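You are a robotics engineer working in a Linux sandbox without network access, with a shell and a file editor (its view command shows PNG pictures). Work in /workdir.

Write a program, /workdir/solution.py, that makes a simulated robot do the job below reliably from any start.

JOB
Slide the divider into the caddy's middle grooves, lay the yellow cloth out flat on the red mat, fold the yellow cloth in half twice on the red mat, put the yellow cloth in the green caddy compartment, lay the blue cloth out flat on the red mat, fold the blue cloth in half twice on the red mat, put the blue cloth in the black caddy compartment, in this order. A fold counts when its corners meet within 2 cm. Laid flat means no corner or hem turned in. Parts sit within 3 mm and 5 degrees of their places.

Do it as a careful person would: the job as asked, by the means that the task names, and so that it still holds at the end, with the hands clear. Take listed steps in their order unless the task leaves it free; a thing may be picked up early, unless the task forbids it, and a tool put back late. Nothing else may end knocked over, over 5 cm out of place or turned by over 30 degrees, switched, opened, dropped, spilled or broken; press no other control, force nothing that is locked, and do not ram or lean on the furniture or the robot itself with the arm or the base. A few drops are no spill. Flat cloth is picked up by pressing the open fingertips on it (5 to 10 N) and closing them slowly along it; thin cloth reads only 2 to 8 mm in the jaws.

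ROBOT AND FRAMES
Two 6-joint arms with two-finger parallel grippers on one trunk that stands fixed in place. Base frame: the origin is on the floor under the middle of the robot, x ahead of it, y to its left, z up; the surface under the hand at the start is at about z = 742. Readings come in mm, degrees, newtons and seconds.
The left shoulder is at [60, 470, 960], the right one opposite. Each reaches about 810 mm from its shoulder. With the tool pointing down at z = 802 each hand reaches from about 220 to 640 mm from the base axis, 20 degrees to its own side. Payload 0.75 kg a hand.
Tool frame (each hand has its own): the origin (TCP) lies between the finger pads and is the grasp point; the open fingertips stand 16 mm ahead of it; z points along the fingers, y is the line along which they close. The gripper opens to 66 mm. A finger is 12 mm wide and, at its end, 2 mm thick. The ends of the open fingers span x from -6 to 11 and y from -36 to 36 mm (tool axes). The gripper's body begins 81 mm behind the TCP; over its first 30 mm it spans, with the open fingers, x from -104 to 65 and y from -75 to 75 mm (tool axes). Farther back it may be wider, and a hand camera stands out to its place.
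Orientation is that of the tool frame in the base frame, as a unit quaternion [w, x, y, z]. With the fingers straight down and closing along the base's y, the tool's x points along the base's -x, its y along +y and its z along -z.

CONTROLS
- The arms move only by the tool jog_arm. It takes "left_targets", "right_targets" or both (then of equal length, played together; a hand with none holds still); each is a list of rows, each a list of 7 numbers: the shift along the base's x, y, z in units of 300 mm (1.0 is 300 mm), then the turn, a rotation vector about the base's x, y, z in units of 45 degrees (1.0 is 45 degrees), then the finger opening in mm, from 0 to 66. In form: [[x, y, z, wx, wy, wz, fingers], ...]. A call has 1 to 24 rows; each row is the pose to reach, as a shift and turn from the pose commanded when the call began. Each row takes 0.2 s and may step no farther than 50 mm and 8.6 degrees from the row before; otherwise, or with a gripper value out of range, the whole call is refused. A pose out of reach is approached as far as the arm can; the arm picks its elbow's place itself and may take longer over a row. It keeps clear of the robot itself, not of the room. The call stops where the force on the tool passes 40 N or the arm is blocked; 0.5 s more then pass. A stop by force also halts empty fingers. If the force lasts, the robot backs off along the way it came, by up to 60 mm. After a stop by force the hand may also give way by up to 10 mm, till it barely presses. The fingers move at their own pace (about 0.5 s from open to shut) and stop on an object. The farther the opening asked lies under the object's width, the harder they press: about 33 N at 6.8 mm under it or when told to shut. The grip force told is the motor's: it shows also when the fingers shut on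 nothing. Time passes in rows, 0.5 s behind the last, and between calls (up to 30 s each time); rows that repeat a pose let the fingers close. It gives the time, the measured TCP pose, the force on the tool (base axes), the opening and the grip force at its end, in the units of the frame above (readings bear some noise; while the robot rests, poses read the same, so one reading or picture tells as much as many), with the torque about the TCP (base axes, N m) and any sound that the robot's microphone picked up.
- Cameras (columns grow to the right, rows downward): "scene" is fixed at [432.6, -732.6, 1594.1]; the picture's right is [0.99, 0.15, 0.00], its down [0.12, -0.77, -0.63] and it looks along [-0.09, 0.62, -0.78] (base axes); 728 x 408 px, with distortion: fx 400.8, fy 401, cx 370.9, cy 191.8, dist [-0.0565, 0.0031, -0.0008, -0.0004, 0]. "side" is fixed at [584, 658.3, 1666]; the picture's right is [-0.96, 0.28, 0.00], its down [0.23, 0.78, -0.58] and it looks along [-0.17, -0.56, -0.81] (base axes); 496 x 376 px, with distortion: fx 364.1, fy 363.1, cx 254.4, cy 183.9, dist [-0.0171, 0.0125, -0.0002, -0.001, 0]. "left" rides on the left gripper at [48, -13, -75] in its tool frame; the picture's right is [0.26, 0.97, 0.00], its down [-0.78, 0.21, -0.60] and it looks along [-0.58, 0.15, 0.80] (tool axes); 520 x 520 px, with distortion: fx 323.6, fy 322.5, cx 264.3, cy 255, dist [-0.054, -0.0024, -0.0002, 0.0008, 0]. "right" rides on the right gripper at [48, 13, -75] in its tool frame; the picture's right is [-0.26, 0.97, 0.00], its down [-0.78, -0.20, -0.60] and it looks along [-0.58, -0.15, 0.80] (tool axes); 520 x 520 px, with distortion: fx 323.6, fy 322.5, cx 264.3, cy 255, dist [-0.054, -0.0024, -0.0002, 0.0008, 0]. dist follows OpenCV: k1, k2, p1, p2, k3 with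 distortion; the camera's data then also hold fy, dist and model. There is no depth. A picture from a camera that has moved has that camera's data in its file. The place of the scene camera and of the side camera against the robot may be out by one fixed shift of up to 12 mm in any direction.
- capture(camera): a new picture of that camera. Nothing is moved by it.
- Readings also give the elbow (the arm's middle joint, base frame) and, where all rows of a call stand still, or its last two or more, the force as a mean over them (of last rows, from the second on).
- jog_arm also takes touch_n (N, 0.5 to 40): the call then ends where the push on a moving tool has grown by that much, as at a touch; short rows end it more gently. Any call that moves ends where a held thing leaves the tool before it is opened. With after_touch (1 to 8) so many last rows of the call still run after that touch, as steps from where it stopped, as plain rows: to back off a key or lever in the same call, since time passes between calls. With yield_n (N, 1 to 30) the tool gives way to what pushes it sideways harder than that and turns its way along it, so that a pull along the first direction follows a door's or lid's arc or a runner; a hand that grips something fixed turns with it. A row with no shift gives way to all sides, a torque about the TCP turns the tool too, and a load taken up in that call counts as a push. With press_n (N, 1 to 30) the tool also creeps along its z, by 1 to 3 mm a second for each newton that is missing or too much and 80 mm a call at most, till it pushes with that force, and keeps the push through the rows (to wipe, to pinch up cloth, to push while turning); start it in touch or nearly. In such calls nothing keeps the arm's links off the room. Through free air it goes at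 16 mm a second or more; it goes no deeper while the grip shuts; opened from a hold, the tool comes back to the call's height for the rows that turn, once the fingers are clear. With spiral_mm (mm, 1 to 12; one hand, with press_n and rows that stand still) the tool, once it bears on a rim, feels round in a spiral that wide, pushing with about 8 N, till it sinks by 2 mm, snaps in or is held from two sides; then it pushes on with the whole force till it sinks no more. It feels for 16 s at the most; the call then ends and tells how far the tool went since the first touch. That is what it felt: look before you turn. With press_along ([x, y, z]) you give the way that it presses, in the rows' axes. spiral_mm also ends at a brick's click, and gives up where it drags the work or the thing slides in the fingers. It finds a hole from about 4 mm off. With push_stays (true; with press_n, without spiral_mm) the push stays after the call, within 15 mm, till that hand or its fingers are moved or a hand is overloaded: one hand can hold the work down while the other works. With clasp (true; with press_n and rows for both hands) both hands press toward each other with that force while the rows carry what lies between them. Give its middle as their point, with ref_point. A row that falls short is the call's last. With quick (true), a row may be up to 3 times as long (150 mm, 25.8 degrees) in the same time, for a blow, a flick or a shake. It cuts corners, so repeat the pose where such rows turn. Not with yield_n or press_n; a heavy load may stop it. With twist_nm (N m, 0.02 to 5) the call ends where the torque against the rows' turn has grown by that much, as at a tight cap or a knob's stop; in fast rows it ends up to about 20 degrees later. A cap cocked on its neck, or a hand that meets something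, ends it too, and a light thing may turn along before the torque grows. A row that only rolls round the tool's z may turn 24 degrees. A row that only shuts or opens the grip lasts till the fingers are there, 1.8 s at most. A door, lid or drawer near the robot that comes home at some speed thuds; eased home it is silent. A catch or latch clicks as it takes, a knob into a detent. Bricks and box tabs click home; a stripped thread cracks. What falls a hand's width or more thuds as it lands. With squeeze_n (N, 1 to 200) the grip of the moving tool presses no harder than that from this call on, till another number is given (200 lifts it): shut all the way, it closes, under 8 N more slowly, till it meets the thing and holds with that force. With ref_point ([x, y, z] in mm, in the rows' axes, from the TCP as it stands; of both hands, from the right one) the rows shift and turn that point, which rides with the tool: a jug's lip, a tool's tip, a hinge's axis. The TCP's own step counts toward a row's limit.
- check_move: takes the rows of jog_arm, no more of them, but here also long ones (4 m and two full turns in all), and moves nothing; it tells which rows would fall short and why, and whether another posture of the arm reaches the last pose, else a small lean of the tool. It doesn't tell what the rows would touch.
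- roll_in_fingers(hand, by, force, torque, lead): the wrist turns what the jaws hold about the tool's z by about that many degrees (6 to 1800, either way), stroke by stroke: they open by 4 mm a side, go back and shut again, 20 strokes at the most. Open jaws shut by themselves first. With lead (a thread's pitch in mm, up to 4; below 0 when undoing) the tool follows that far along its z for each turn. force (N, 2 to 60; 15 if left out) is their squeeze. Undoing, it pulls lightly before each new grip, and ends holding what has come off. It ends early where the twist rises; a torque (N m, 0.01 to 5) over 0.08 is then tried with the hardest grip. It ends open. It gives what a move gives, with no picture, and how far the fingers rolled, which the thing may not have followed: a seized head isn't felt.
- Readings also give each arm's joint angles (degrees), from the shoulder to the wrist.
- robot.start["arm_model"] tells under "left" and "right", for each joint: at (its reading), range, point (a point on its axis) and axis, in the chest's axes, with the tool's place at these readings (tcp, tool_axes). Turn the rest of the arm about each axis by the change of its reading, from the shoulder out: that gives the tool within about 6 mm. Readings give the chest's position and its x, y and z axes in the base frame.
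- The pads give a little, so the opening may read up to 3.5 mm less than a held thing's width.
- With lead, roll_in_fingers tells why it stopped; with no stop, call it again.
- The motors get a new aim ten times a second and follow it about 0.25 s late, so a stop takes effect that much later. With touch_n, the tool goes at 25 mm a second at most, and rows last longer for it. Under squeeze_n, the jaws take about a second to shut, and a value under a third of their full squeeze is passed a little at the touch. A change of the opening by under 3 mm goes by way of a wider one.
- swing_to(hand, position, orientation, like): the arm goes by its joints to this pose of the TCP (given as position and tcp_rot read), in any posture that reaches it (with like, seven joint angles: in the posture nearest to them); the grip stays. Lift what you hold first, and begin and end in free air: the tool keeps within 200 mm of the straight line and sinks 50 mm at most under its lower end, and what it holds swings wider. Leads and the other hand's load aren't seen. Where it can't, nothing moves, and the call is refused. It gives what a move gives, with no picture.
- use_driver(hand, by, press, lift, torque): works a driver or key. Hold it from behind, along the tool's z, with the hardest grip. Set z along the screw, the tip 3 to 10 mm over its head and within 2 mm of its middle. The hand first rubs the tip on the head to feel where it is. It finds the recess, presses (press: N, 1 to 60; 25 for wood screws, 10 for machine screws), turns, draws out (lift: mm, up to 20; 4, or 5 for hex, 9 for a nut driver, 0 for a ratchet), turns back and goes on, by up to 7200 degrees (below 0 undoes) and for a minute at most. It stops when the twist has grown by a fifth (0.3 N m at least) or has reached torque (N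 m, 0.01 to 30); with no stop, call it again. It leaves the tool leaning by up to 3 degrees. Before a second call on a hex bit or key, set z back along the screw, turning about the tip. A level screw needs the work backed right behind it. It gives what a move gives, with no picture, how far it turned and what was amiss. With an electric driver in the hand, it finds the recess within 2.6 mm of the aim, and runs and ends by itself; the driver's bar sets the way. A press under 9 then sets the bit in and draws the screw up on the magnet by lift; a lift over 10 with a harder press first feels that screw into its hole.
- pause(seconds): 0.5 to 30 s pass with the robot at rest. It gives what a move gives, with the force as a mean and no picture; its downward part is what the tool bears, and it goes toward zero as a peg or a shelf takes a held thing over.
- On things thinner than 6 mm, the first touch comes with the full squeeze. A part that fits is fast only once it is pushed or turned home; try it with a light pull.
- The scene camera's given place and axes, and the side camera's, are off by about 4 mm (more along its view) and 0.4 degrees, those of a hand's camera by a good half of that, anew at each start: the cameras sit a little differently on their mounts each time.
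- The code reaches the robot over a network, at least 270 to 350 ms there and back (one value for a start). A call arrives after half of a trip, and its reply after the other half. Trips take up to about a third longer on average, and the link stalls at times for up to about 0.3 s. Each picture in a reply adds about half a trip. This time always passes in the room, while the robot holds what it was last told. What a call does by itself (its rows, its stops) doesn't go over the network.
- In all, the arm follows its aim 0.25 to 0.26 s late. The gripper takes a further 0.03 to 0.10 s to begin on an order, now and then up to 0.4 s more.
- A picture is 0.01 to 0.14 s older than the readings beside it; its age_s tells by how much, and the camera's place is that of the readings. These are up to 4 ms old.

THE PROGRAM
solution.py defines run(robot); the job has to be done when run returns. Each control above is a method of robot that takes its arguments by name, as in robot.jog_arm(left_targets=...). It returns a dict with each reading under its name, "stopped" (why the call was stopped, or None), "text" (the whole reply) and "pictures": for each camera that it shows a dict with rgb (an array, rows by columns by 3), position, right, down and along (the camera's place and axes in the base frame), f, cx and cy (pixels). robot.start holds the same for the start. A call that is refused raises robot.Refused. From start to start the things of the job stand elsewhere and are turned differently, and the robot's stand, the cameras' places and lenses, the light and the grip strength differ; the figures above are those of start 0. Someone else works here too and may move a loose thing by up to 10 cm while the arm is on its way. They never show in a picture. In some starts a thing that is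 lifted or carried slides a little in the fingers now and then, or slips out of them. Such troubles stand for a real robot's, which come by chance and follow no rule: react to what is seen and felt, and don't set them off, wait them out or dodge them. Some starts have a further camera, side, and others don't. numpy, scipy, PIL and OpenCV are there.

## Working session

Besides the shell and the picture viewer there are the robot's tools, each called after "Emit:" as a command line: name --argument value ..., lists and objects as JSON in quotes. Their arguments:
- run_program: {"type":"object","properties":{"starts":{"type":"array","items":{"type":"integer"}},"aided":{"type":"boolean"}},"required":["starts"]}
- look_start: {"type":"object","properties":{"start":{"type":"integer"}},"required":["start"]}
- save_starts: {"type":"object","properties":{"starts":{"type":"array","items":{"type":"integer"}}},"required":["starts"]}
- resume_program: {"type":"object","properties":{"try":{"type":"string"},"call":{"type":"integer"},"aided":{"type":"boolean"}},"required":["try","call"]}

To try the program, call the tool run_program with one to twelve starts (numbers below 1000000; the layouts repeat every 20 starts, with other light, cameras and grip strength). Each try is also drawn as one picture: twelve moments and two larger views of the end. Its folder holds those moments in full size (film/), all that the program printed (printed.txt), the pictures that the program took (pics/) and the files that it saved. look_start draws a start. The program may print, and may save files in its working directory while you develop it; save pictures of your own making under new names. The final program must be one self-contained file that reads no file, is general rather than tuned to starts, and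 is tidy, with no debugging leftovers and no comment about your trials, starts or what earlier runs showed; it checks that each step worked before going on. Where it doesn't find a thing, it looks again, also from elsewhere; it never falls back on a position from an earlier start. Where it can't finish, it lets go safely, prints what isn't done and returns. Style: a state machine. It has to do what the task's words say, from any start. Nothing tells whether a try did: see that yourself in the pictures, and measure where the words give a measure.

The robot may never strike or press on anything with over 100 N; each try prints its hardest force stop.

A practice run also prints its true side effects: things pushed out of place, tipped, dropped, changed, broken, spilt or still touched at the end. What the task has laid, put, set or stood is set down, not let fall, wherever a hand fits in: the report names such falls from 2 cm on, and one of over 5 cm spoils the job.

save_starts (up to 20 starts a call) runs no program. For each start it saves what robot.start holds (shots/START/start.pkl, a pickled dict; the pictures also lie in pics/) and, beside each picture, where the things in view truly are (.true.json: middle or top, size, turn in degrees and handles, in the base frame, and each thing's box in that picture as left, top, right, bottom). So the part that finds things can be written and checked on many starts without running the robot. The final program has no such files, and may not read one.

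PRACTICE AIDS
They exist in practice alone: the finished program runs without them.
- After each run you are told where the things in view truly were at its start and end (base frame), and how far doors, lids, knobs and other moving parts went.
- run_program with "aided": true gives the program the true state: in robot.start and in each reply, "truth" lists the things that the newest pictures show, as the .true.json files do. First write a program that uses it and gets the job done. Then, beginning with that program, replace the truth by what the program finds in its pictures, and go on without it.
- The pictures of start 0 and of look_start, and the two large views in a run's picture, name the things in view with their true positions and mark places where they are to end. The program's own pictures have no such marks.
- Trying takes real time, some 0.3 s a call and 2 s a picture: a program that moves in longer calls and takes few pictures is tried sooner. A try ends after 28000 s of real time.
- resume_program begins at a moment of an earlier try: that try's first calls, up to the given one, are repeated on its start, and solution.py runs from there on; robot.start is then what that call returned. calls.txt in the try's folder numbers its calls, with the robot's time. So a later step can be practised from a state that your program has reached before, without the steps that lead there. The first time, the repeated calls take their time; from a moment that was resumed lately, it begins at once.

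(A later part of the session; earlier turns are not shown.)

Emit:
run_program --starts '[100,101,102,103,104,105,106,107,108,109,110,111]' --aided true

```text
start 100: the program ran to its end; ended at 636 s after 264 calls; force stops 0; side effects: none; picture: runs/017_start100/film.png
truly, at the start (base frame, mm): divider middle [337.0, -197.0, 770.0], turned 7.0 degrees; yellow cloth middle [369.0, 370.0, 761.0]; red mat top [450.0, 50.0, 742.0], turned -90.0 degrees; green caddy compartment top [347.0, -355.0, 747.0], turned -90.0 degrees; blue cloth middle [588.0, 385.0, 757.0]; black caddy compartment top [563.0, -355.0, 747.0], turned -90.0 degrees; slotted rest middle [337.0, -197.0, 749.0], turned 7.0 degrees; wooden caddy middle [455.0, -355.0, 761.0], turned -90.0 degrees
truly, at the end (base frame, mm): divider middle [455.0, -356.0, 771.0], turned 90.0 degrees; yellow cloth middle [361.0, -107.0, 755.0]; red mat top [450.0, 50.0, 742.0], turned -90.0 degrees; green caddy compartment top [347.0, -357.0, 747.0], turned -90.0 degrees; blue cloth middle [588.0, 385.0, 757.0]; black caddy compartment top [563.0, -358.0, 747.0], turned -90.0 degrees; wooden caddy middle [455.0, -357.0, 761.0], turned -90.0 degrees; slotted rest middle [338.0, -198.0, 749.0], turned 7.0 degrees; battery tea light middle [320.0, -610.0, 758.0], turned -90.0 degrees; toadstool roof middle [490.0, -665.0, 768.0], turned -90.0 degrees; house wall middle [320.0, -705.0, 771.0], turned -90.0 degrees
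Not done: laying out, folding and stowing the yellow cloth; laying out, folding and stowing the blue cloth

start 101: the program ran to its end; ended at 639 s after 283 calls; force stops 0; side effects: none; picture: runs/017_start101/film.png
truly, at the start (base frame, mm): divider middle [334.0, -242.0, 770.0], turned 2.0 degrees; yellow cloth middle [319.0, 320.0, 761.0]; red mat top [400.0, 0.0, 742.0], turned -90.0 degrees; green caddy compartment top [297.0, -405.0, 747.0], turned -90.0 degrees; blue cloth middle [538.0, 335.0, 757.0]; black caddy compartment top [513.0, -405.0, 747.0], turned -90.0 degrees; slotted rest middle [334.0, -242.0, 749.0], turned 2.0 degrees; wooden caddy middle [405.0, -405.0, 761.0], turned -90.0 degrees
truly, at the end (base frame, mm): divider middle [407.0, -404.0, 771.0], turned 90.0 degrees; yellow cloth middle [320.0, 28.0, 747.0]; red mat top [400.0, 0.0, 742.0], turned -90.0 degrees; green caddy compartment top [298.0, -405.0, 747.0], turned -90.0 degrees; blue cloth middle [538.0, 335.0, 757.0]; black caddy compartment top [514.0, -405.0, 747.0], turned -90.0 degrees; wooden caddy middle [406.0, -405.0, 761.0], turned -90.0 degrees; slotted rest middle [334.0, -242.0, 749.0], turned 2.0 degrees; battery tea light middle [270.0, -660.0, 758.0], turned -90.0 degrees; toadstool roof middle [440.0, -715.0, 768.0], turned -90.0 degrees
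Not done: laying out, folding and stowing the yellow cloth; laying out, folding and stowing the blue cloth

start 102: the program ran to its end; ended at 660 s after 292 calls; force stops 0; side effects: none; picture: runs/017_start102/film.png
truly, at the start (base frame, mm): divider middle [328.0, -244.0, 770.0], turned 5.0 degrees; yellow cloth middle [319.0, 320.0, 761.0]; red mat top [400.0, 0.0, 742.0], turned -90.0 degrees; green caddy compartment top [297.0, -405.0, 747.0], turned -90.0 degrees; blue cloth middle [538.0, 335.0, 757.0]; black caddy compartment top [513.0, -405.0, 747.0], turned -90.0 degrees; slotted rest middle [328.0, -244.0, 749.0], turned 5.0 degrees
truly, at the end (base frame, mm): divider middle [407.0, -408.0, 771.0], turned 90.0 degrees; yellow cloth middle [381.0, 3.0, 745.0]; red mat top [400.0, 0.0, 742.0], turned -90.0 degrees; green caddy compartment top [299.0, -407.0, 747.0], turned -90.0 degrees; blue cloth middle [538.0, 335.0, 757.0]; black caddy compartment top [515.0, -407.0, 747.0], turned -90.0 degrees; wooden caddy middle [407.0, -407.0, 761.0], turned -90.0 degrees; slotted rest middle [329.0, -245.0, 749.0], turned 4.0 degrees; battery tea light middle [270.0, -660.0, 758.0], turned -90.0 degrees
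Not done: laying out, folding and stowing the yellow cloth; laying out, folding and stowing the blue cloth

start 103: the program ran to its end; ended at 634 s after 300 calls; force stops 0; side effects: none; picture: runs/017_start103/film.png
truly, at the start (base frame, mm): divider middle [308.0, -247.0, 770.0], turned -6.0 degrees; yellow cloth middle [319.0, 320.0, 761.0]; red mat top [400.0, 0.0, 742.0], turned -90.0 degrees; green caddy compartment top [297.0, -405.0, 747.0], turned -90.0 degrees; blue cloth middle [538.0, 335.0, 757.0]; black caddy compartment top [513.0, -405.0, 747.0], turned -90.0 degrees; slotted rest middle [308.0, -247.0, 749.0], turned -6.0 degrees; wooden caddy middle [405.0, -405.0, 761.0], turned -90.0 degrees
truly, at the end (base frame, mm): divider middle [403.0, -404.0, 771.0], turned 90.0 degrees; yellow cloth middle [420.0, -6.0, 744.0]; red mat top [400.0, 0.0, 742.0], turned -90.0 degrees; green caddy compartment top [295.0, -405.0, 747.0], turned -90.0 degrees; blue cloth middle [538.0, 335.0, 757.0]; black caddy compartment top [511.0, -405.0, 747.0], turned -90.0 degrees; wooden caddy middle [403.0, -405.0, 761.0], turned -90.0 degrees; slotted rest middle [306.0, -249.0, 749.0], turned -5.0 degrees; battery tea light middle [270.0, -660.0, 758.0], turned -90.0 degrees; toadstool roof middle [440.0, -715.0, 768.0], turned -90.0 degrees
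Not done: laying out, folding and stowing the yellow cloth; laying out, folding and stowing the blue cloth

start 104: the program ran to its end; ended at 629 s after 292 calls; force stops 0; side effects: none; picture: runs/017_start104/film.png
truly, at the start (base frame, mm): divider middle [459.0, -195.0, 770.0], turned 5.0 degrees; yellow cloth middle [369.0, 370.0, 761.0]; red mat top [450.0, 50.0, 742.0], turned -90.0 degrees; green caddy compartment top [347.0, -355.0, 747.0], turned -90.0 degrees; blue cloth middle [588.0, 385.0, 757.0]; black caddy compartment top [563.0, -355.0, 747.0], turned -90.0 degrees; slotted rest middle [459.0, -195.0, 749.0], turned 5.0 degrees; wooden caddy middle [455.0, -355.0, 761.0], turned -90.0 degrees
truly, at the end (base frame, mm): divider middle [451.0, -361.0, 771.0], turned 90.0 degrees; yellow cloth middle [458.0, 11.0, 744.0]; red mat top [450.0, 50.0, 742.0], turned -90.0 degrees; green caddy compartment top [343.0, -360.0, 747.0], turned -90.0 degrees; blue cloth middle [588.0, 385.0, 757.0]; black caddy compartment top [559.0, -361.0, 747.0], turned -90.0 degrees; wooden caddy middle [451.0, -361.0, 761.0], turned -90.0 degrees; battery tea light middle [320.0, -610.0, 758.0], turned -90.0 degrees; slotted rest middle [459.0, -200.0, 749.0], turned 4.0 degrees; toadstool roof middle [490.0, -665.0, 768.0], turned -90.0 degrees; house wall middle [320.0, -705.0, 771.0], turned -90.0 degrees
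Not done: laying out, folding and stowing the yellow cloth; laying out, folding and stowing the blue cloth

start 105: the program ran to its end; ended at 697 s after 292 calls; force stops 0; side effects: none; picture: runs/017_start105/film.png
truly, at the start (base frame, mm): divider middle [311.0, -255.0, 770.0], turned 1.0 degrees; yellow cloth middle [319.0, 320.0, 761.0]; red mat top [400.0, 0.0, 742.0], turned -90.0 degrees; green caddy compartment top [297.0, -405.0, 747.0], turned -90.0 degrees; blue cloth middle [538.0, 335.0, 757.0]; black caddy compartment top [513.0, -405.0, 747.0], turned -90.0 degrees; slotted rest middle [311.0, -255.0, 749.0], turned 1.0 degrees; wooden caddy middle [405.0, -405.0, 761.0], turned -90.0 degrees
truly, at the end (base frame, mm): divider middle [404.0, -406.0, 771.0], turned 90.0 degrees; yellow cloth middle [324.0, 10.0, 748.0]; red mat top [400.0, 0.0, 742.0], turned -90.0 degrees; green caddy compartment top [296.0, -405.0, 747.0], turned -90.0 degrees; blue cloth middle [538.0, 335.0, 757.0]; black caddy compartment top [512.0, -405.0, 747.0], turned -90.0 degrees; wooden caddy middle [404.0, -405.0, 761.0], turned -90.0 degrees; slotted rest middle [310.0, -257.0, 749.0], turned 2.0 degrees; battery tea light middle [270.0, -660.0, 758.0], turned -90.0 degrees; toadstool roof middle [440.0, -715.0, 768.0], turned -90.0 degrees
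Not done: laying out, folding and stowing the yellow cloth; laying out, folding and stowing the blue cloth

start 106: the program ran to its end; ended at 678 s after 308 calls; force stops 0; side effects: none; picture: runs/017_start106/film.png
truly, at the start (base frame, mm): divider middle [385.0, -253.0, 770.0], turned 9.0 degrees; yellow cloth middle [319.0, 320.0, 761.0]; red mat top [400.0, 0.0, 742.0], turned -90.0 degrees; green caddy compartment top [297.0, -405.0, 747.0], turned -90.0 degrees; blue cloth middle [538.0, 335.0, 757.0]; black caddy compartment top [513.0, -405.0, 747.0], turned -90.0 degrees; slotted rest middle [385.0, -253.0, 749.0], turned 9.0 degrees; wooden caddy middle [405.0, -405.0, 761.0], turned -90.0 degrees
truly, at the end (base frame, mm): divider middle [407.0, -407.0, 771.0], turned 90.0 degrees; yellow cloth middle [325.0, 42.0, 751.0]; red mat top [400.0, 0.0, 742.0], turned -90.0 degrees; green caddy compartment top [298.0, -406.0, 747.0], turned -90.0 degrees; blue cloth middle [538.0, 335.0, 757.0]; black caddy compartment top [514.0, -407.0, 747.0], turned -90.0 degrees; wooden caddy middle [406.0, -406.0, 761.0], turned -90.0 degrees; slotted rest middle [385.0, -254.0, 749.0], turned 9.0 degrees; battery tea light middle [270.0, -660.0, 758.0], turned -90.0 degrees; toadstool roof middle [440.0, -715.0, 768.0], turned -90.0 degrees
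Not done: laying out, folding and stowing the yellow cloth; laying out, folding and stowing the blue cloth

start 107: the program ran to its end; ended at 628 s after 288 calls; force stops 0; side effects: none; picture: runs/017_start107/film.png
truly, at the start (base frame, mm): divider middle [372.0, -253.0, 770.0], turned -2.0 degrees; yellow cloth middle [319.0, 320.0, 761.0]; red mat top [400.0, 0.0, 742.0], turned -90.0 degrees; green caddy compartment top [297.0, -405.0, 747.0], turned -90.0 degrees; blue cloth middle [538.0, 335.0, 757.0]; black caddy compartment top [513.0, -405.0, 747.0], turned -90.0 degrees; slotted rest middle [372.0, -253.0, 749.0], turned -2.0 degrees; wooden caddy middle [405.0, -405.0, 761.0], turned -90.0 degrees
truly, at the end (base frame, mm): divider middle [406.0, -408.0, 771.0], turned 90.0 degrees; yellow cloth middle [381.0, -8.0, 745.0]; red mat top [400.0, 0.0, 742.0], turned -90.0 degrees; green caddy compartment top [298.0, -407.0, 747.0], turned -90.0 degrees; blue cloth middle [538.0, 335.0, 757.0]; black caddy compartment top [514.0, -408.0, 747.0], turned -90.0 degrees; wooden caddy middle [406.0, -407.0, 761.0], turned -90.0 degrees; slotted rest middle [371.0, -255.0, 749.0], turned -1.0 degrees; battery tea light middle [270.0, -660.0, 758.0], turned -90.0 degrees; toadstool roof middle [440.0, -715.0, 768.0], turned -90.0 degrees
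Not done: laying out, folding and stowing the yellow cloth; laying out, folding and stowing the blue cloth

start 108: the program ran to its end; ended at 643 s after 268 calls; force stops 0; side effects: none; picture: runs/017_start108/film.png
truly, at the start (base frame, mm): divider middle [326.0, -246.0, 770.0], turned -8.0 degrees; yellow cloth middle [319.0, 320.0, 761.0]; red mat top [400.0, 0.0, 742.0], turned -90.0 degrees; green caddy compartment top [297.0, -405.0, 747.0], turned -90.0 degrees; blue cloth middle [538.0, 335.0, 757.0]; black caddy compartment top [513.0, -405.0, 747.0], turned -90.0 degrees; slotted rest middle [326.0, -246.0, 749.0], turned -8.0 degrees; wooden caddy middle [405.0, -405.0, 761.0], turned -90.0 degrees
truly, at the end (base frame, mm): divider middle [404.0, -407.0, 771.0], turned 90.0 degrees; yellow cloth middle [338.0, 18.0, 746.0]; red mat top [400.0, 0.0, 742.0], turned -90.0 degrees; green caddy compartment top [296.0, -407.0, 747.0], turned -90.0 degrees; blue cloth middle [538.0, 335.0, 757.0]; black caddy compartment top [512.0, -407.0, 747.0], turned -90.0 degrees; wooden caddy middle [404.0, -407.0, 761.0], turned -90.0 degrees; slotted rest middle [325.0, -248.0, 749.0], turned -8.0 degrees; battery tea light middle [270.0, -660.0, 758.0], turned -90.0 degrees; toadstool roof middle [440.0, -715.0, 768.0], turned -90.0 degrees
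Not done: laying out, folding and stowing the yellow cloth; laying out, folding and stowing the blue cloth

start 109: the program ran to its end; ended at 705 s after 316 calls; force stops 0; side effects: none; picture: runs/017_start109/film.png
truly, at the start (base frame, mm): divider middle [356.0, -261.0, 770.0], turned 1.0 degrees; yellow cloth middle [319.0, 320.0, 761.0]; red mat top [400.0, 0.0, 742.0], turned -90.0 degrees; green caddy compartment top [297.0, -405.0, 747.0], turned -90.0 degrees; blue cloth middle [538.0, 335.0, 757.0]; black caddy compartment top [513.0, -405.0, 747.0], turned -90.0 degrees; slotted rest middle [356.0, -261.0, 749.0], turned 1.0 degrees; wooden caddy middle [405.0, -405.0, 761.0], turned -90.0 degrees
truly, at the end (base frame, mm): divider middle [403.0, -404.0, 771.0], turned 90.0 degrees; yellow cloth middle [400.0, -22.0, 747.0]; red mat top [400.0, 0.0, 742.0], turned -90.0 degrees; green caddy compartment top [294.0, -405.0, 747.0], turned -90.0 degrees; blue cloth middle [538.0, 335.0, 757.0]; black caddy compartment top [510.0, -405.0, 747.0], turned -90.0 degrees; wooden caddy middle [402.0, -405.0, 761.0], turned -90.0 degrees; slotted rest middle [356.0, -262.0, 749.0], turned 1.0 degrees; battery tea light middle [270.0, -660.0, 758.0], turned -90.0 degrees; toadstool roof middle [440.0, -715.0, 768.0], turned -90.0 degrees
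Not done: laying out, folding and stowing the yellow cloth; laying out, folding and stowing the blue cloth

start 110: the program ran to its end; ended at 632 s after 295 calls; force stops 0; side effects: none; picture: runs/017_start110/film.png
truly, at the start (base frame, mm): divider middle [356.0, -254.0, 770.0], turned -8.0 degrees; yellow cloth middle [319.0, 320.0, 761.0]; red mat top [400.0, 0.0, 742.0], turned -90.0 degrees; green caddy compartment top [297.0, -405.0, 747.0], turned -90.0 degrees; blue cloth middle [538.0, 335.0, 757.0]; black caddy compartment top [513.0, -405.0, 747.0], turned -90.0 degrees; slotted rest middle [356.0, -254.0, 749.0], turned -8.0 degrees; wooden caddy middle [405.0, -405.0, 761.0], turned -90.0 degrees
truly, at the end (base frame, mm): divider middle [405.0, -407.0, 771.0], turned 90.0 degrees; yellow cloth middle [310.0, -152.0, 750.0]; red mat top [400.0, 0.0, 742.0], turned -90.0 degrees; green caddy compartment top [296.0, -406.0, 747.0], turned -90.0 degrees; blue cloth middle [538.0, 335.0, 757.0]; black caddy compartment top [512.0, -407.0, 747.0], turned -90.0 degrees; wooden caddy middle [404.0, -406.0, 761.0], turned -90.0 degrees; slotted rest middle [356.0, -266.0, 749.0], turned 1.0 degrees; battery tea light middle [270.0, -660.0, 758.0], turned -90.0 degrees; toadstool roof middle [440.0, -715.0, 768.0], turned -90.0 degrees
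Not done: laying out, folding and stowing the yellow cloth; laying out, folding and stowing the blue cloth

start 111: the program ran to its end; ended at 637 s after 277 calls; force stops 0; side effects: none; picture: runs/017_start111/film.png
truly, at the start (base frame, mm): divider middle [333.0, -190.0, 770.0], turned 1.0 degrees; yellow cloth middle [369.0, 370.0, 761.0]; red mat top [450.0, 50.0, 742.0], turned -90.0 degrees; green caddy compartment top [347.0, -355.0, 747.0], turned -90.0 degrees; blue cloth middle [588.0, 385.0, 757.0]; black caddy compartment top [563.0, -355.0, 747.0], turned -90.0 degrees; slotted rest middle [333.0, -190.0, 749.0], turned 1.0 degrees; wooden caddy middle [455.0, -355.0, 761.0], turned -90.0 degrees
truly, at the end (base frame, mm): divider middle [455.0, -356.0, 771.0], turned 90.0 degrees; yellow cloth middle [309.0, 56.0, 751.0]; red mat top [450.0, 50.0, 742.0], turned -90.0 degrees; green caddy compartment top [347.0, -356.0, 747.0], turned -90.0 degrees; blue cloth middle [588.0, 385.0, 757.0]; black caddy compartment top [563.0, -357.0, 747.0], turned -90.0 degrees; wooden caddy middle [455.0, -357.0, 761.0], turned -90.0 degrees; slotted rest middle [332.0, -193.0, 749.0], turned 1.0 degrees; battery tea light middle [320.0, -610.0, 758.0], turned -90.0 degrees; toadstool roof middle [490.0, -665.0, 768.0], turned -90.0 degrees; house wall middle [320.0, -705.0, 771.0], turned -90.0 degrees
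Not done: laying out, folding and stowing the yellow cloth; laying out, folding and stowing the blue cloth
```

```bash
cd /workdir; for k in 100 101 102 103 104 105 106 107 108 109 110 111; do echo "--- $k $(grep variant runs/017_start$k/trace.txt)"; grep '^==' runs/017_start$k/trace.txt | grep -v 'd:' | sed -e 's/== y://' -e 's/ real=[0-9]*//' | awk '{printf "%s ", $1; if ($1 ~ /inspect|check/) {printf "(%s",$4; for(i=5;i<=NF;i++) printf " %s",$i; printf ")\n   "}}' ; echo; done
```

```text
--- 100 variant {'stretch': 18, 'stretch2': 18, 'bite': 35, 'tilt': 3.5, 'travel': 195, 'end': 345}
inspect1 (t=107 25k [156 183 178 146] m59 r27)
   take_any1 draw_out1 take_tail1 take_neighbour1 draw_out2 take_tail2 take_neighbour2 draw_out3 take_tail3 take_neighbour3 inspect2 (t=322 47k [316 137 195 273] m39 r44)
   take_any2 draw_out4 take_tail4 take_neighbour4 draw_out5 take_tail5 take_neighbour5 inspect3 (t=504 39k [ 84 205 309 198] m10 r43)
   take_any3 draw_out6 take_tail6 take_neighbour6 inspect4 (t=588 45k [169 291 295 116] m62 r44)
   take_any4 draw_out7 == take_tail7 
--- 101 variant {'stretch': 18, 'stretch2': 30, 'bite': 35, 'tilt': 3.5, 'travel': 195, 'end': 345}
inspect1 (t=97 25k [154 187 181 145] m60 r27)
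   take_any1 draw_out1 take_tail1 take_neighbour1 inspect2 (t=195 80k [309 292 258 264] m32 r23)
   smooth1 inspect3 (t=227 74k [296 252 290 257] m10 r9)
   unroll1 inspect4 (t=244 88k [299 297 296 297] m6 r4)
   fold_once1 check_once1 (t=278 44.5k [143 296 145 297] b[3 5 3 3])
   fold_twice1 check_twice1 (t=331 28.0k [166 149 184 154] b[ 9 10 46 14])
   inspect5 (t=339 27k [223 196 141 145] m61 r30)
   take_any2 draw_out2 take_tail2 take_neighbour2 draw_out3 take_tail3 take_neighbour3 inspect6 (t=508 54k [238 205 246 353] m85 r36)
   take_any3 draw_out4 take_tail4 take_neighbour4 draw_out5 take_tail5 == take_neighbour5 
--- 102 variant {'stretch': 18, 'stretch2': 18, 'bite': 27, 'tilt': 3.5, 'travel': 195, 'end': 345}
inspect1 (t=94 25k [157 179 178 147] m58 r27)
   take_any1 draw_out1 take_tail1 take_neighbour1 inspect2 (t=195 80k [304 268 268 298] m17 r16)
   smooth1 inspect3 (t=228 76k [299 258 295 255] m5 r5)
   unroll1 inspect4 (t=244 87k [296 291 299 297] m5 r4)
   fold_once1 check_once1 (t=279 44.0k [143 294 142 296] b[ 8 39 3 3])
   fold_twice1 check_twice1 (t=332 29.1k [158 158 159 144] b[ 9 21 19 27])
   stow1 check_stowed1 (t=382 28.1k [157 224 58 237] b[11 9 4 31])
   fetch1 inspect5 (t=419 18k [113 251 125 122] m25 r23)
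   take_any2 draw_out2 take_tail2 inspect6 (t=463 19k [ 99 125 138 207] m45 r26)
   take_any3 draw_out3 take_tail3 take_neighbour2 draw_out4 take_tail4 take_neighbour3 inspect7 (t=614 69k [295 251 263 251] m16 r12)
   smooth2 == inspect8 (t=654)
   
--- 103 variant {'stretch': 18, 'stretch2': 30, 'bite': 27, 'tilt': 3.5, 'travel': 195, 'end': 345}
inspect1 (t=94 25k [155 187 178 145] m59 r27)
   take_any1 draw_out1 take_tail1 take_neighbour1 draw_out2 take_tail2 take_neighbour2 draw_out3 take_tail3 take_neighbour3 inspect2 (t=308 72k [294 267 247 284] m39 r34)
   smooth1 inspect3 (t=337 72k [267 258 307 245] m13 r16)
   unroll1 inspect4 (t=354 87k [294 295 299 296] m18 r13)
   pull1 inspect5 (t=371 85k [290 290 297 293] m11 r13)
   unroll2 inspect6 (t=388 87k [295 297 298 296] m18 r13)
   pull2 inspect7 (t=404 87k [297 298 295 298] m16 r11)
   smooth2 inspect8 (t=443 77k [243 280 332 265] m33 r39)
   unroll3 inspect9 (t=459 87k [295 293 299 301] m18 r13)
   pull3 inspect10 (t=476 85k [291 289 299 289] m9 r13)
   unroll4 inspect11 (t=492 87k [295 289 299 299] m17 r12)
   pull4 inspect12 (t=508 87k [291 297 297 297] m15 r11)
   smooth3 inspect13 (t=544 78k [268 281 313 258] m17 r22)
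   unroll5 inspect14 (t=560 84k [297 280 298 290] m18 r13)
   pull5 inspect15 (t=574 86k [294 286 298 295] m12 r9)
   unroll6 inspect16 (t=589 85k [297 285 299 291] m16 r11)
   pull6 inspect17 (t=604 86k [295 292 298 297] m14 r10)
   take_any2 == draw_out4 
--- 104 variant {'stretch': 18, 'stretch2': 18, 'bite': 35, 'tilt': 3.5, 'travel': 195, 'end': 345}
inspect1 (t=94 25k [156 185 179 146] m58 r27)
   take_any1 draw_out1 take_tail1 take_neighbour1 inspect2 (t=207 73k [295 259 287 248] m15 r10)
   smooth1 inspect3 (t=273 78k [271 265 299 292] m18 r12)
   unroll1 inspect4 (t=289 86k [288 293 297 299] m17 r13)
   pull1 inspect5 (t=304 87k [294 294 296 299] m8 r6)
   fold_once1 check_once1 (t=337 43.9k [142 294 124 298] b[ 3 20 3 4])
   fold_twice1 check_twice1 (t=395 27.5k [137 116 186 161] b[10 15 29 55])
   inspect6 (t=404 29k [182 169 199 153] m38 r30)
   take_any2 draw_out2 take_tail2 inspect7 (t=438 21k [124 162 181 137] m34 r19)
   take_any3 draw_out3 take_tail3 take_neighbour2 inspect8 (t=539 64k [271 316 240 184] m32 r35)
   smooth2 inspect9 (t=566 70k [280 252 286 247] m13 r17)
   unroll2 inspect10 (t=582 84k [297 283 288 296] m19 r13)
   pull2 inspect11 (t=597 84k [292 285 293 297] m19 r15)
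   unroll3 inspect12 (t=612 86k [297 296 289 297] m19 r14)
   pull3 == inspect13 (t=623)
   
--- 105 variant {'stretch': 18, 'stretch2': 30, 'bite': 35, 'tilt': 3.5, 'travel': 195, 'end': 345}
inspect1 (t=91 24k [152 185 176 143] m59 r27)
   take_any1 draw_out1 take_tail1 take_neighbour1 draw_out2 take_tail2 take_neighbour2 draw_out3 take_tail3 take_neighbour3 draw_out4 take_tail4 take_neighbour4 draw_out5 take_tail5 inspect2 (t=385 35k [210 82 163 343] m54 r34)
   take_any2 draw_out6 take_tail6 take_neighbour5 inspect3 (t=494 47k [184 157 229 275] m30 r46)
   take_any3 draw_out7 take_tail7 take_neighbour6 draw_out8 take_tail8 take_tail9 take_neighbour7 == take_neighbour8 
--- 106 variant {'stretch': 18, 'stretch2': 18, 'bite': 27, 'tilt': 3.5, 'travel': 195, 'end': 345}
inspect1 (t=90 25k [150 187 178 138] m59 r27)
   take_any1 draw_out1 take_tail1 take_neighbour1 draw_out2 take_tail2 take_neighbour2 inspect2 (t=273 71k [280 293 252 245] m26 r17)
   smooth1 inspect3 (t=314 71k [199 268 343 257] m44 r43)
   unroll1 inspect4 (t=331 85k [293 295 292 295] m18 r13)
   pull1 inspect5 (t=347 86k [293 293 296 296] m10 r7)
   unroll2 inspect6 (t=360 86k [298 296 292 296] m13 r9)
   pull2 inspect7 (t=376 87k [296 296 294 296] m10 r7)
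   smooth2 inspect8 (t=407 76k [284 278 303 247] m11 r9)
   unroll3 inspect9 (t=423 85k [296 297 294 291] m18 r13)
   take_any2 draw_out3 take_tail3 take_neighbour3 draw_out4 take_tail4 take_neighbour4 draw_out5 take_tail5 take_neighbour5 draw_out6 take_tail6 == take_neighbour6 
--- 107 variant {'stretch': 18, 'stretch2': 30, 'bite': 27, 'tilt': 3.5, 'travel': 195, 'end': 345}
inspect1 (t=94 25k [152 190 182 137] m60 r27)
   take_any1 draw_out1 take_tail1 take_neighbour1 inspect2 (t=229 72k [334 267 226 255] m34 r39)
   smooth1 inspect3 (t=272 75k [299 254 294 256] m6 r5)
   unroll1 inspect4 (t=287 87k [299 288 298 301] m8 r5)
   pull1 inspect5 (t=301 86k [299 280 297 301] m6 r16)
   unroll2 inspect6 (t=316 88k [300 296 298 297] m6 r4)
   pull2 inspect7 (t=332 88k [299 296 297 299] m6 r4)
   fold_once1 check_once1 (t=362 44.7k [137 298 147 296] b[3 7 3 5])
   fold_twice1 check_twice1 (t=419 28.8k [136 159 157 195] b[ 3 21 27 44])
   inspect8 (t=427 28k [229 211 160 146] m72 r27)
   take_any2 draw_out2 take_tail2 take_neighbour2 draw_out3 take_tail3 take_neighbour3 inspect9 (t=596 78k [281 294 270 279] m11 r10)
   smooth2 == inspect10 (t=622)
   
--- 108 variant {'stretch': 18, 'stretch2': 18, 'bite': 35, 'tilt': 3.5, 'travel': 195, 'end': 345}
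inspect1 (t=96 25k [152 184 176 143] m58 r27)
   take_any1 draw_out1 take_tail1 take_neighbour1 draw_out2 take_tail2 take_neighbour2 draw_out3 take_tail3 take_neighbour3 inspect2 (t=321 48k [238 151 213 261] m48 r35)
   take_any2 draw_out4 take_tail4 take_neighbour4 inspect3 (t=419 28k [101 329 477 115] m192 r48)
   take_any3 draw_out5 take_tail5 take_neighbour5 draw_out6 take_tail6 take_neighbour6 inspect4 (t=571 53k [277 145 204 313] m48 r39)
   take_any4 draw_out7 take_tail7 == take_neighbour7 
--- 109 variant {'stretch': 18, 'stretch2': 30, 'bite': 35, 'tilt': 3.5, 'travel': 195, 'end': 345}
inspect1 (t=96 24k [153 176 167 145] m50 r26)
   take_any1 draw_out1 take_tail1 take_neighbour1 draw_out2 take_tail2 take_neighbour2 draw_out3 take_tail3 take_neighbour3 inspect2 (t=339 72k [302 237 228 287] m19 r32)
   smooth1 inspect3 (t=370 74k [295 250 292 258] m7 r6)
   unroll1 inspect4 (t=386 84k [278 269 312 307] m18 r15)
   pull1 inspect5 (t=403 81k [225 271 345 289] m33 r43)
   take_any2 draw_out4 take_tail4 take_neighbour4 inspect6 (t=507 76k [303 267 266 272] m21 r15)
   smooth2 inspect7 (t=546 77k [297 267 287 267] m10 r7)
   unroll2 inspect8 (t=561 85k [298 283 294 291] m6 r10)
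   pull2 inspect9 (t=576 85k [296 291 295 286] m7 r12)
   unroll3 inspect10 (t=591 85k [299 284 295 290] m5 r9)
   pull3 inspect11 (t=607 86k [300 291 294 292] m6 r6)
   fold_once1 check_once1 (t=638 44.7k [140 294 146 298] b[4 4 3 6])
   fold_twice1 check_twice1 (t=692 25.4k [134 173 140 143] b[ 3 36 4 7])
   == inspect12 (t=698)
   
--- 110 variant {'stretch': 18, 'stretch2': 18, 'bite': 27, 'tilt': 3.5, 'travel': 195, 'end': 345}
inspect1 (t=96 25k [160 186 181 148] m59 r27)
   take_any1 draw_out1 take_tail1 take_neighbour1 draw_out2 take_tail2 take_neighbour2 inspect2 (t=271 71k [298 229 240 294] m28 r38)
   smooth1 inspect3 (t=309 70k [242 249 330 262] m39 r35)
   unroll1 inspect4 (t=326 82k [293 281 296 279] m15 r12)
   pull1 inspect5 (t=342 86k [292 290 299 295] m6 r10)
   unroll2 inspect6 (t=359 86k [297 293 296 292] m7 r5)
   pull2 inspect7 (t=375 87k [297 292 298 297] m6 r8)
   smooth2 inspect8 (t=409 79k [297 270 296 271] m11 r9)
   unroll3 inspect9 (t=424 85k [298 288 296 290] m4 r9)
   fold_once1 check_once1 (t=473 45.8k [154 292 142 300] b[15 5 4 5])
   fold_twice1 check_twice1 (t=536 22.2k [133 169 125 151] b[10 17 3 6])
   inspect10 (t=545 22k [130 150 139 174] m14 r15)
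   take_any2 draw_out3 take_tail3 inspect11 (t=590 14k [117 186 111 106] m30 r15)
   take_any3 draw_out4 == take_tail4 
--- 111 variant {'stretch': 18, 'stretch2': 30, 'bite': 27, 'tilt': 3.5, 'travel': 195, 'end': 345}
inspect1 (t=175 25k [155 186 178 144] m58 r27)
   take_any1 draw_out1 take_tail1 take_neighbour1 draw_out2 take_tail2 take_neighbour2 draw_out3 take_tail3 take_neighbour3 draw_out4 take_tail4 take_neighbour4 draw_out5 take_tail5 take_neighbour5 draw_out6 take_tail6 take_neighbour6 draw_out7 take_tail7 take_neighbour7 draw_out8 take_tail8 == take_neighbour8 
```

```bash
cd /workdir/dev; cat show.py charts2.py; rm -f ../pics/o.png; python3 charts2.py 017 "[101,102,104,107,109,110]" "check_" 4 1.0; ls -la ../pics/o.png
```

```text
import sys; sys.path.insert(0,'/workdir/dev')
from lib import *
def pics(run, pats, cams=None, half=330, centre=(450,20,880)):
    out=[]
    for k,p,r in caps(run):
        if any(re.search(t, r['tag']) for t in pats) and (cams is None or k in cams):
            im=p['rgb'][:,:,::-1].copy()
            if k in('scene','side'):
                u,v=proj(p,[centre])[0]; h=int(half*p['f']/np.linalg.norm(np.array(centre)-p['position']))
                im=cv2.getRectSubPix(im,(2*h,2*h),(float(u),float(v))); im=cv2.resize(im,(520,520),interpolation=cv2.INTER_CUBIC)
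            cv2.putText(im,'%s %s %s'%(run.split('start')[-1],k[:2],r['tag']),(5,28),0,0.95,(0,255,0),2)
            out.append(im)
    return out
import re
if __name__=='__main__':
    ims=[]
    for k in eval(sys.argv[2]):
        ims+=pics('/workdir/runs/%s_start%d'%(sys.argv[1],k),sys.argv[3].split(','),sys.argv[6].split(',') if len(sys.argv)>6 else None)
    grid(ims,int(sys.argv[4]),'/workdir/pics/o.png',int(sys.argv[5]))
import sys; sys.path.insert(0,'/workdir/dev')
from charts import *
# inspect charts with the pinch marks of the state that follows
ims=[]
for k in eval(sys.argv[2]):
    run='/workdir/runs/%s_start%d'%(sys.argv[1],k); sts=states(run)
    for i,st in enumerate(sts):
        if any(re.search(t,st) for t in sys.argv[3].split(',')):
            nxt=sts[i+1] if i+1<len(sts) else st
            im=chart_img(run,st,scale=float(sys.argv[5]),marks_from=nxt)
            if im is not None:
                cv2.putText(im,'>'+nxt[2:],(5,im.shape[0]-8),0,0.6,(255,255,255),2); ims.append(im)
grid(ims,int(sys.argv[4]),'/workdir/pics/o.png')
-rw-r--r-- 1 agent agent 3472132 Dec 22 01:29 ../pics/o.png
```

View /workdir/pics/o.png

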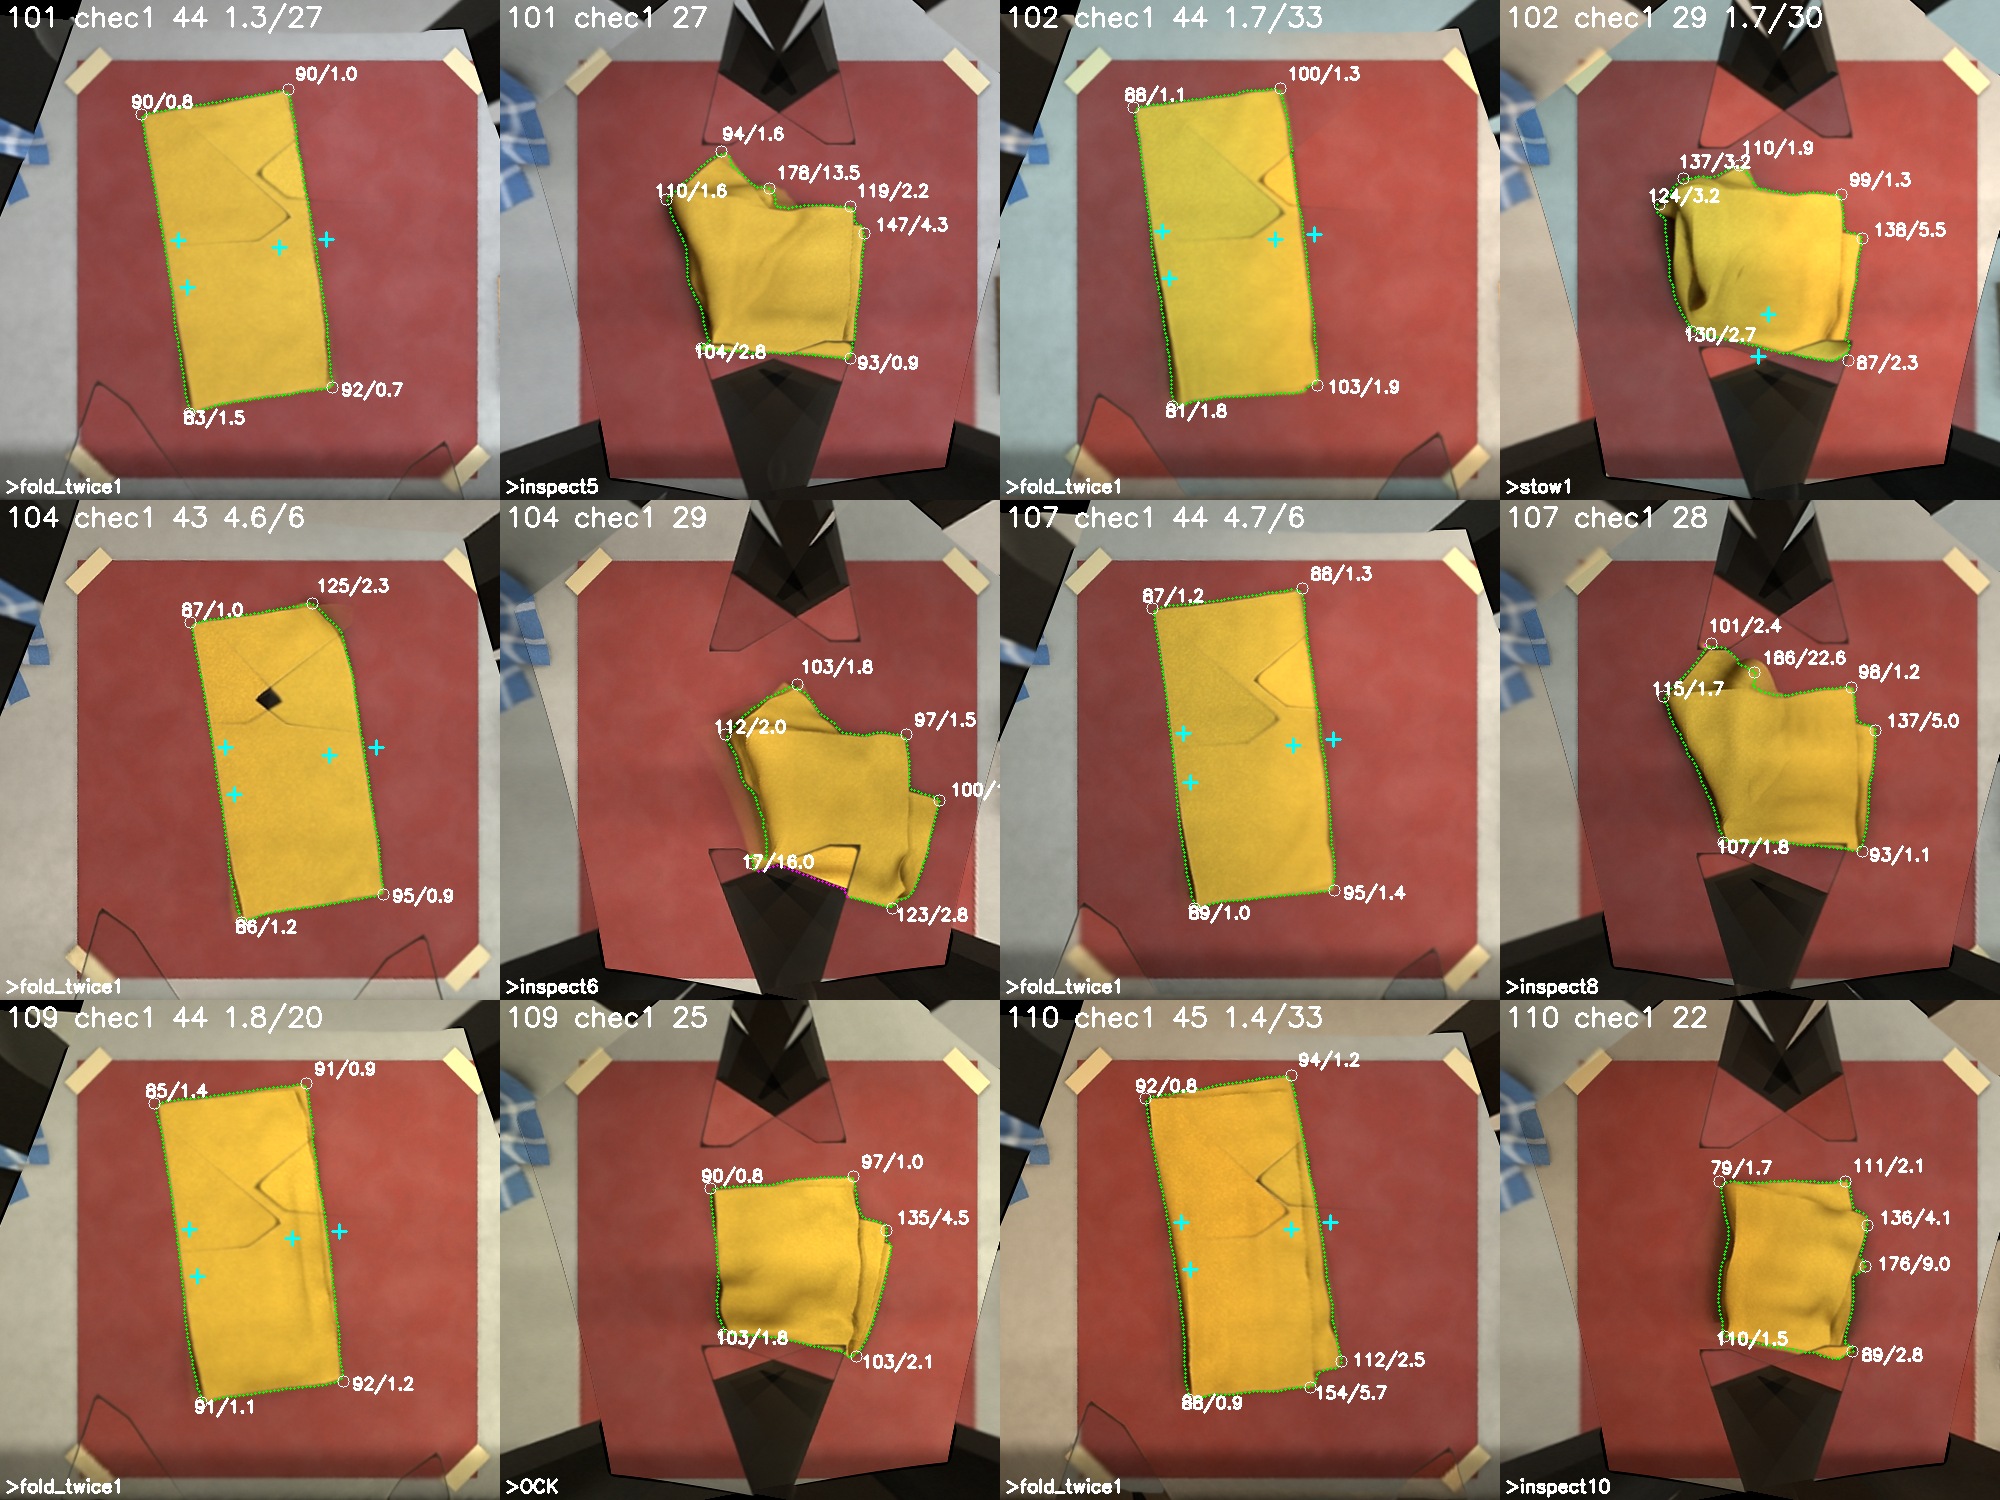

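```bash
cd /workdir/dev; rm -f ../pics/o.png; python3 show.py 017 "[101,104,107,109,110]" "fold_twice.*(shut|hang|held)" 6 330; grep -h "fold_twice" ../runs/017_start101/trace.txt ../runs/017_start109/trace.txt | cut -c1-260
```

```text
== y:check_once1 -> fold_twice t=278 real=765 44.5k [143 296 145 297] b[3 5 3 3]
#148 y:fold_twice1 pinch_crease t=296.6 n24   | l tip[405.4 195.  935.9] aim[409.4 195.  935.2] yaw33 lean[  3. -19.] F[ 6. -3. -0.] o53.7 g0 | r tip[ 500.3 -100.7  883.1] aim[ 499.5 -100.5  876.8] yaw42 lean[6. 4.] F[ 7.  5. -3.] o53.2 g0
#149 y:fold_twice1 pinch_crease t=300.2 n14   | l tip[414.6  95.5 849.3] aim[417.9  89.1 845.3] yaw100 lean[  6. -31.] F[-4.  4.  1.] o47.9 g0 | r tip[435.6 -24.4 854.6] aim[439.  -25.3 842.8] yaw10 lean[1. 3.] F[-8. -9.  0.] o48.3 g0
#152 y:fold_twice1 pinch_crease.pinch.pinch.touch_down t=303.5 n3   | l tip[418.2  88.2 768.8] aim[418.4  88.7 767.7] yaw100 lean[  5. -33.] F[-4.  2.  2.] o47.9 g0 | r tip[440.7 -22.8 767.5] aim[439.  -25.3 764.8] yaw10 lean[0. 4.] F[0. 0. 1.] o48.3 g0
#153 y:fold_twice1 pinch_crease.pinch.pinch.touch_down t=305.2 n3   | l tip[420.   87.6 748.7] aim[419.1  90.5 746.9] yaw99 lean[  5. -33.] F[-1.  1.  3.] o47.9 g0 | r tip[437.2 -27.3 744.9] aim[437.7 -27.  743.8] yaw10 lean[-1.  4.] F[-1. -0.  2.] o48.3 g0
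#154 y:fold_twice1 pinch_crease.pinch.pinch t=309.0 n14   | l tip[424.1  83.3 746.1] aim[420.   87.6 748.7] yaw100 lean[  6. -35.] F[-2.  1. 10.] o5.8 g20 | r tip[434.7   0.7 743.2] aim[422.   10.1 744.9] yaw9 lean[-0.  4.] F[-4. -9.  8.] o2.2 g5
#155 y:fold_twice1 pinch_crease.pinch.pinch t=310.6 n3   | r tip[434.4   3.1 743. ] aim[434.7   0.7 743.2] yaw9 lean[-0.  4.] F[ -5. -10.   8.] o1.3 g27
PINCH y:fold_twice1 True [('left', 5.8, 20.2), ('right', 1.3, 27.1)]
#158 y:fold_twice1 lay t=314.6 n10   | l tip[534.1  51.3 901.4] aim[538.4  48.2 915.9] yaw91 lean[ -2. -24.] F[-12.   7.  -2.] o1.6 g8 | r tip[527.4 -61.7 905.3] aim[540.  -68.8 916.9] yaw2 lean[-1. 25.] F[-11.  -7.  -0.] o1.2 g27
#161 y:fold_twice1 lay t=319.1 n11   | l tip[344.8  48.4 754.5] aim[344.2  49.  752.9] yaw92 lean[ 16. -25.] F[ 4. -7. -4.] o1.6 g9 | r tip[342.9 -68.4 754.5] aim[345.6 -70.5 752.7] yaw3 lean[15. 25.] F[ 3.  8. -5.] o1.3 g27
#164 y:fold_twice1 let_go.let_go t=322.9 n6   | l tip[323.8  92.  819. ] aim[322.5  88.4 821. ] yaw92 lean[ 15. -24.] F[ 2. -5. -3.] o22.0 g0 | r tip[ 324.2 -112.4  822.3] aim[ 322.2 -109.6  821. ] yaw2 lean[15. 24.] F[ 4.  5. -4.] o22.4 g0
== y:fold_twice1 -> check_twice t=323 real=885 
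== y:check_once1 -> fold_twice t=638 real=2039 44.7k [140 294 146 298] b[4 4 3 6]
#291 y:fold_twice1 pinch_crease t=656.8 n24   | l tip[401.4 196.3 935.2] aim[406.3 196.4 933.4] yaw36 lean[  1. -20.] F[ 6. -3. -0.] o53.9 g0 | r tip[ 491.6 -105.1  887.6] aim[ 488.4 -105.5  876.9] yaw38 lean[6. 3.] F[ 2.  1. -3.] o53.5 g0
#292 y:fold_twice1 pinch_crease t=660.3 n13   | l tip[414.2  96.3 848.4] aim[417.8  91.  844.5] yaw99 lean[  5. -31.] F[-5.  4.  2.] o47.7 g0 | r tip[432.1 -26.  854.8] aim[434.  -26.  842.7] yaw8 lean[1. 3.] F[-7. -8. -0.] o47.5 g0
#295 y:fold_twice1 pinch_crease.pinch.pinch.touch_down t=664.0 n3   | l tip[416.6  89.4 766.8] aim[417.8  90.9 766.6] yaw98 lean[  4. -32.] F[-4.  4.  2.] o47.7 g0 | r tip[434.4 -22.5 769.3] aim[434.  -26.  764.8] yaw8 lean[0. 4.] F[-0.  0.  2.] o47.5 g0
#296 y:fold_twice1 pinch_crease.pinch.pinch.touch_down t=665.5 n3   | l tip[418.8  90.1 746.9] aim[418.7  91.8 745.6] yaw98 lean[  4. -33.] F[-4.  3.  4.] o47.8 g0 | r tip[433.4 -28.8 743. ] aim[433.7 -28.4 743.8] yaw7 lean[-1.  3.] F[-0. -1.  4.] o47.5 g0
#297 y:fold_twice1 pinch_crease.pinch.pinch t=669.2 n14   | l tip[424.5  85.8 746.9] aim[418.8  90.1 746.9] yaw98 lean[  5. -34.] F[-3.  2. 10.] o6.9 g14 | r tip[431.7  -2.1 743.1] aim[418.6   9.1 743. ] yaw7 lean[-0.  3.] F[ -8. -13.  10.] o2.1 g32
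#298 y:fold_twice1 pinch_crease.pinch.pinch t=671.9 n3   | l tip[425.1  83.9 748.8] aim[424.5  85.8 746.9] yaw98 lean[  5. -35.] F[-0. -0.  1.] o1.8 g20
PINCH y:fold_twice1 True [('left', 1.8, 20.0), ('right', 2.1, 32.8)]
#301 y:fold_twice1 lay t=676.2 n11   | l tip[527.6  44.3 901.4] aim[539.4  49.  917. ] yaw92 lean[  4. -28.] F[-10.   3.  -1.] o1.5 g19 | r tip[522.9 -52.  906.2] aim[540.  -69.  916.7] yaw3 lean[-1. 25.] F[-10.  -4.  -1.] o1.9 g33
#304 y:fold_twice1 lay t=680.5 n11   | l tip[342.8  43.2 760.5] aim[345.5  50.3 752.7] yaw92 lean[ 16. -27.] F[  3. -15.  -4.] o1.5 g20 | r tip[345.3 -62.3 761.8] aim[345.4 -70.4 752.7] yaw4 lean[15. 26.] F[ 5. 14. -5.] o1.9 g33
#307 y:fold_twice1 let_go.let_go t=684.0 n6   | l tip[333.  103.6 810.8] aim[321.3  85.5 820.2] yaw94 lean[ 16. -24.] F[ 3. -2. -2.] o21.5 g0 | r tip[ 327.9 -119.2  812.7] aim[ 324.1 -104.2  820.7] yaw3 lean[15. 24.] F[ 3.  4. -4.] o22.0 g0
== y:fold_twice1 -> check_twice t=684 real=2162 
```

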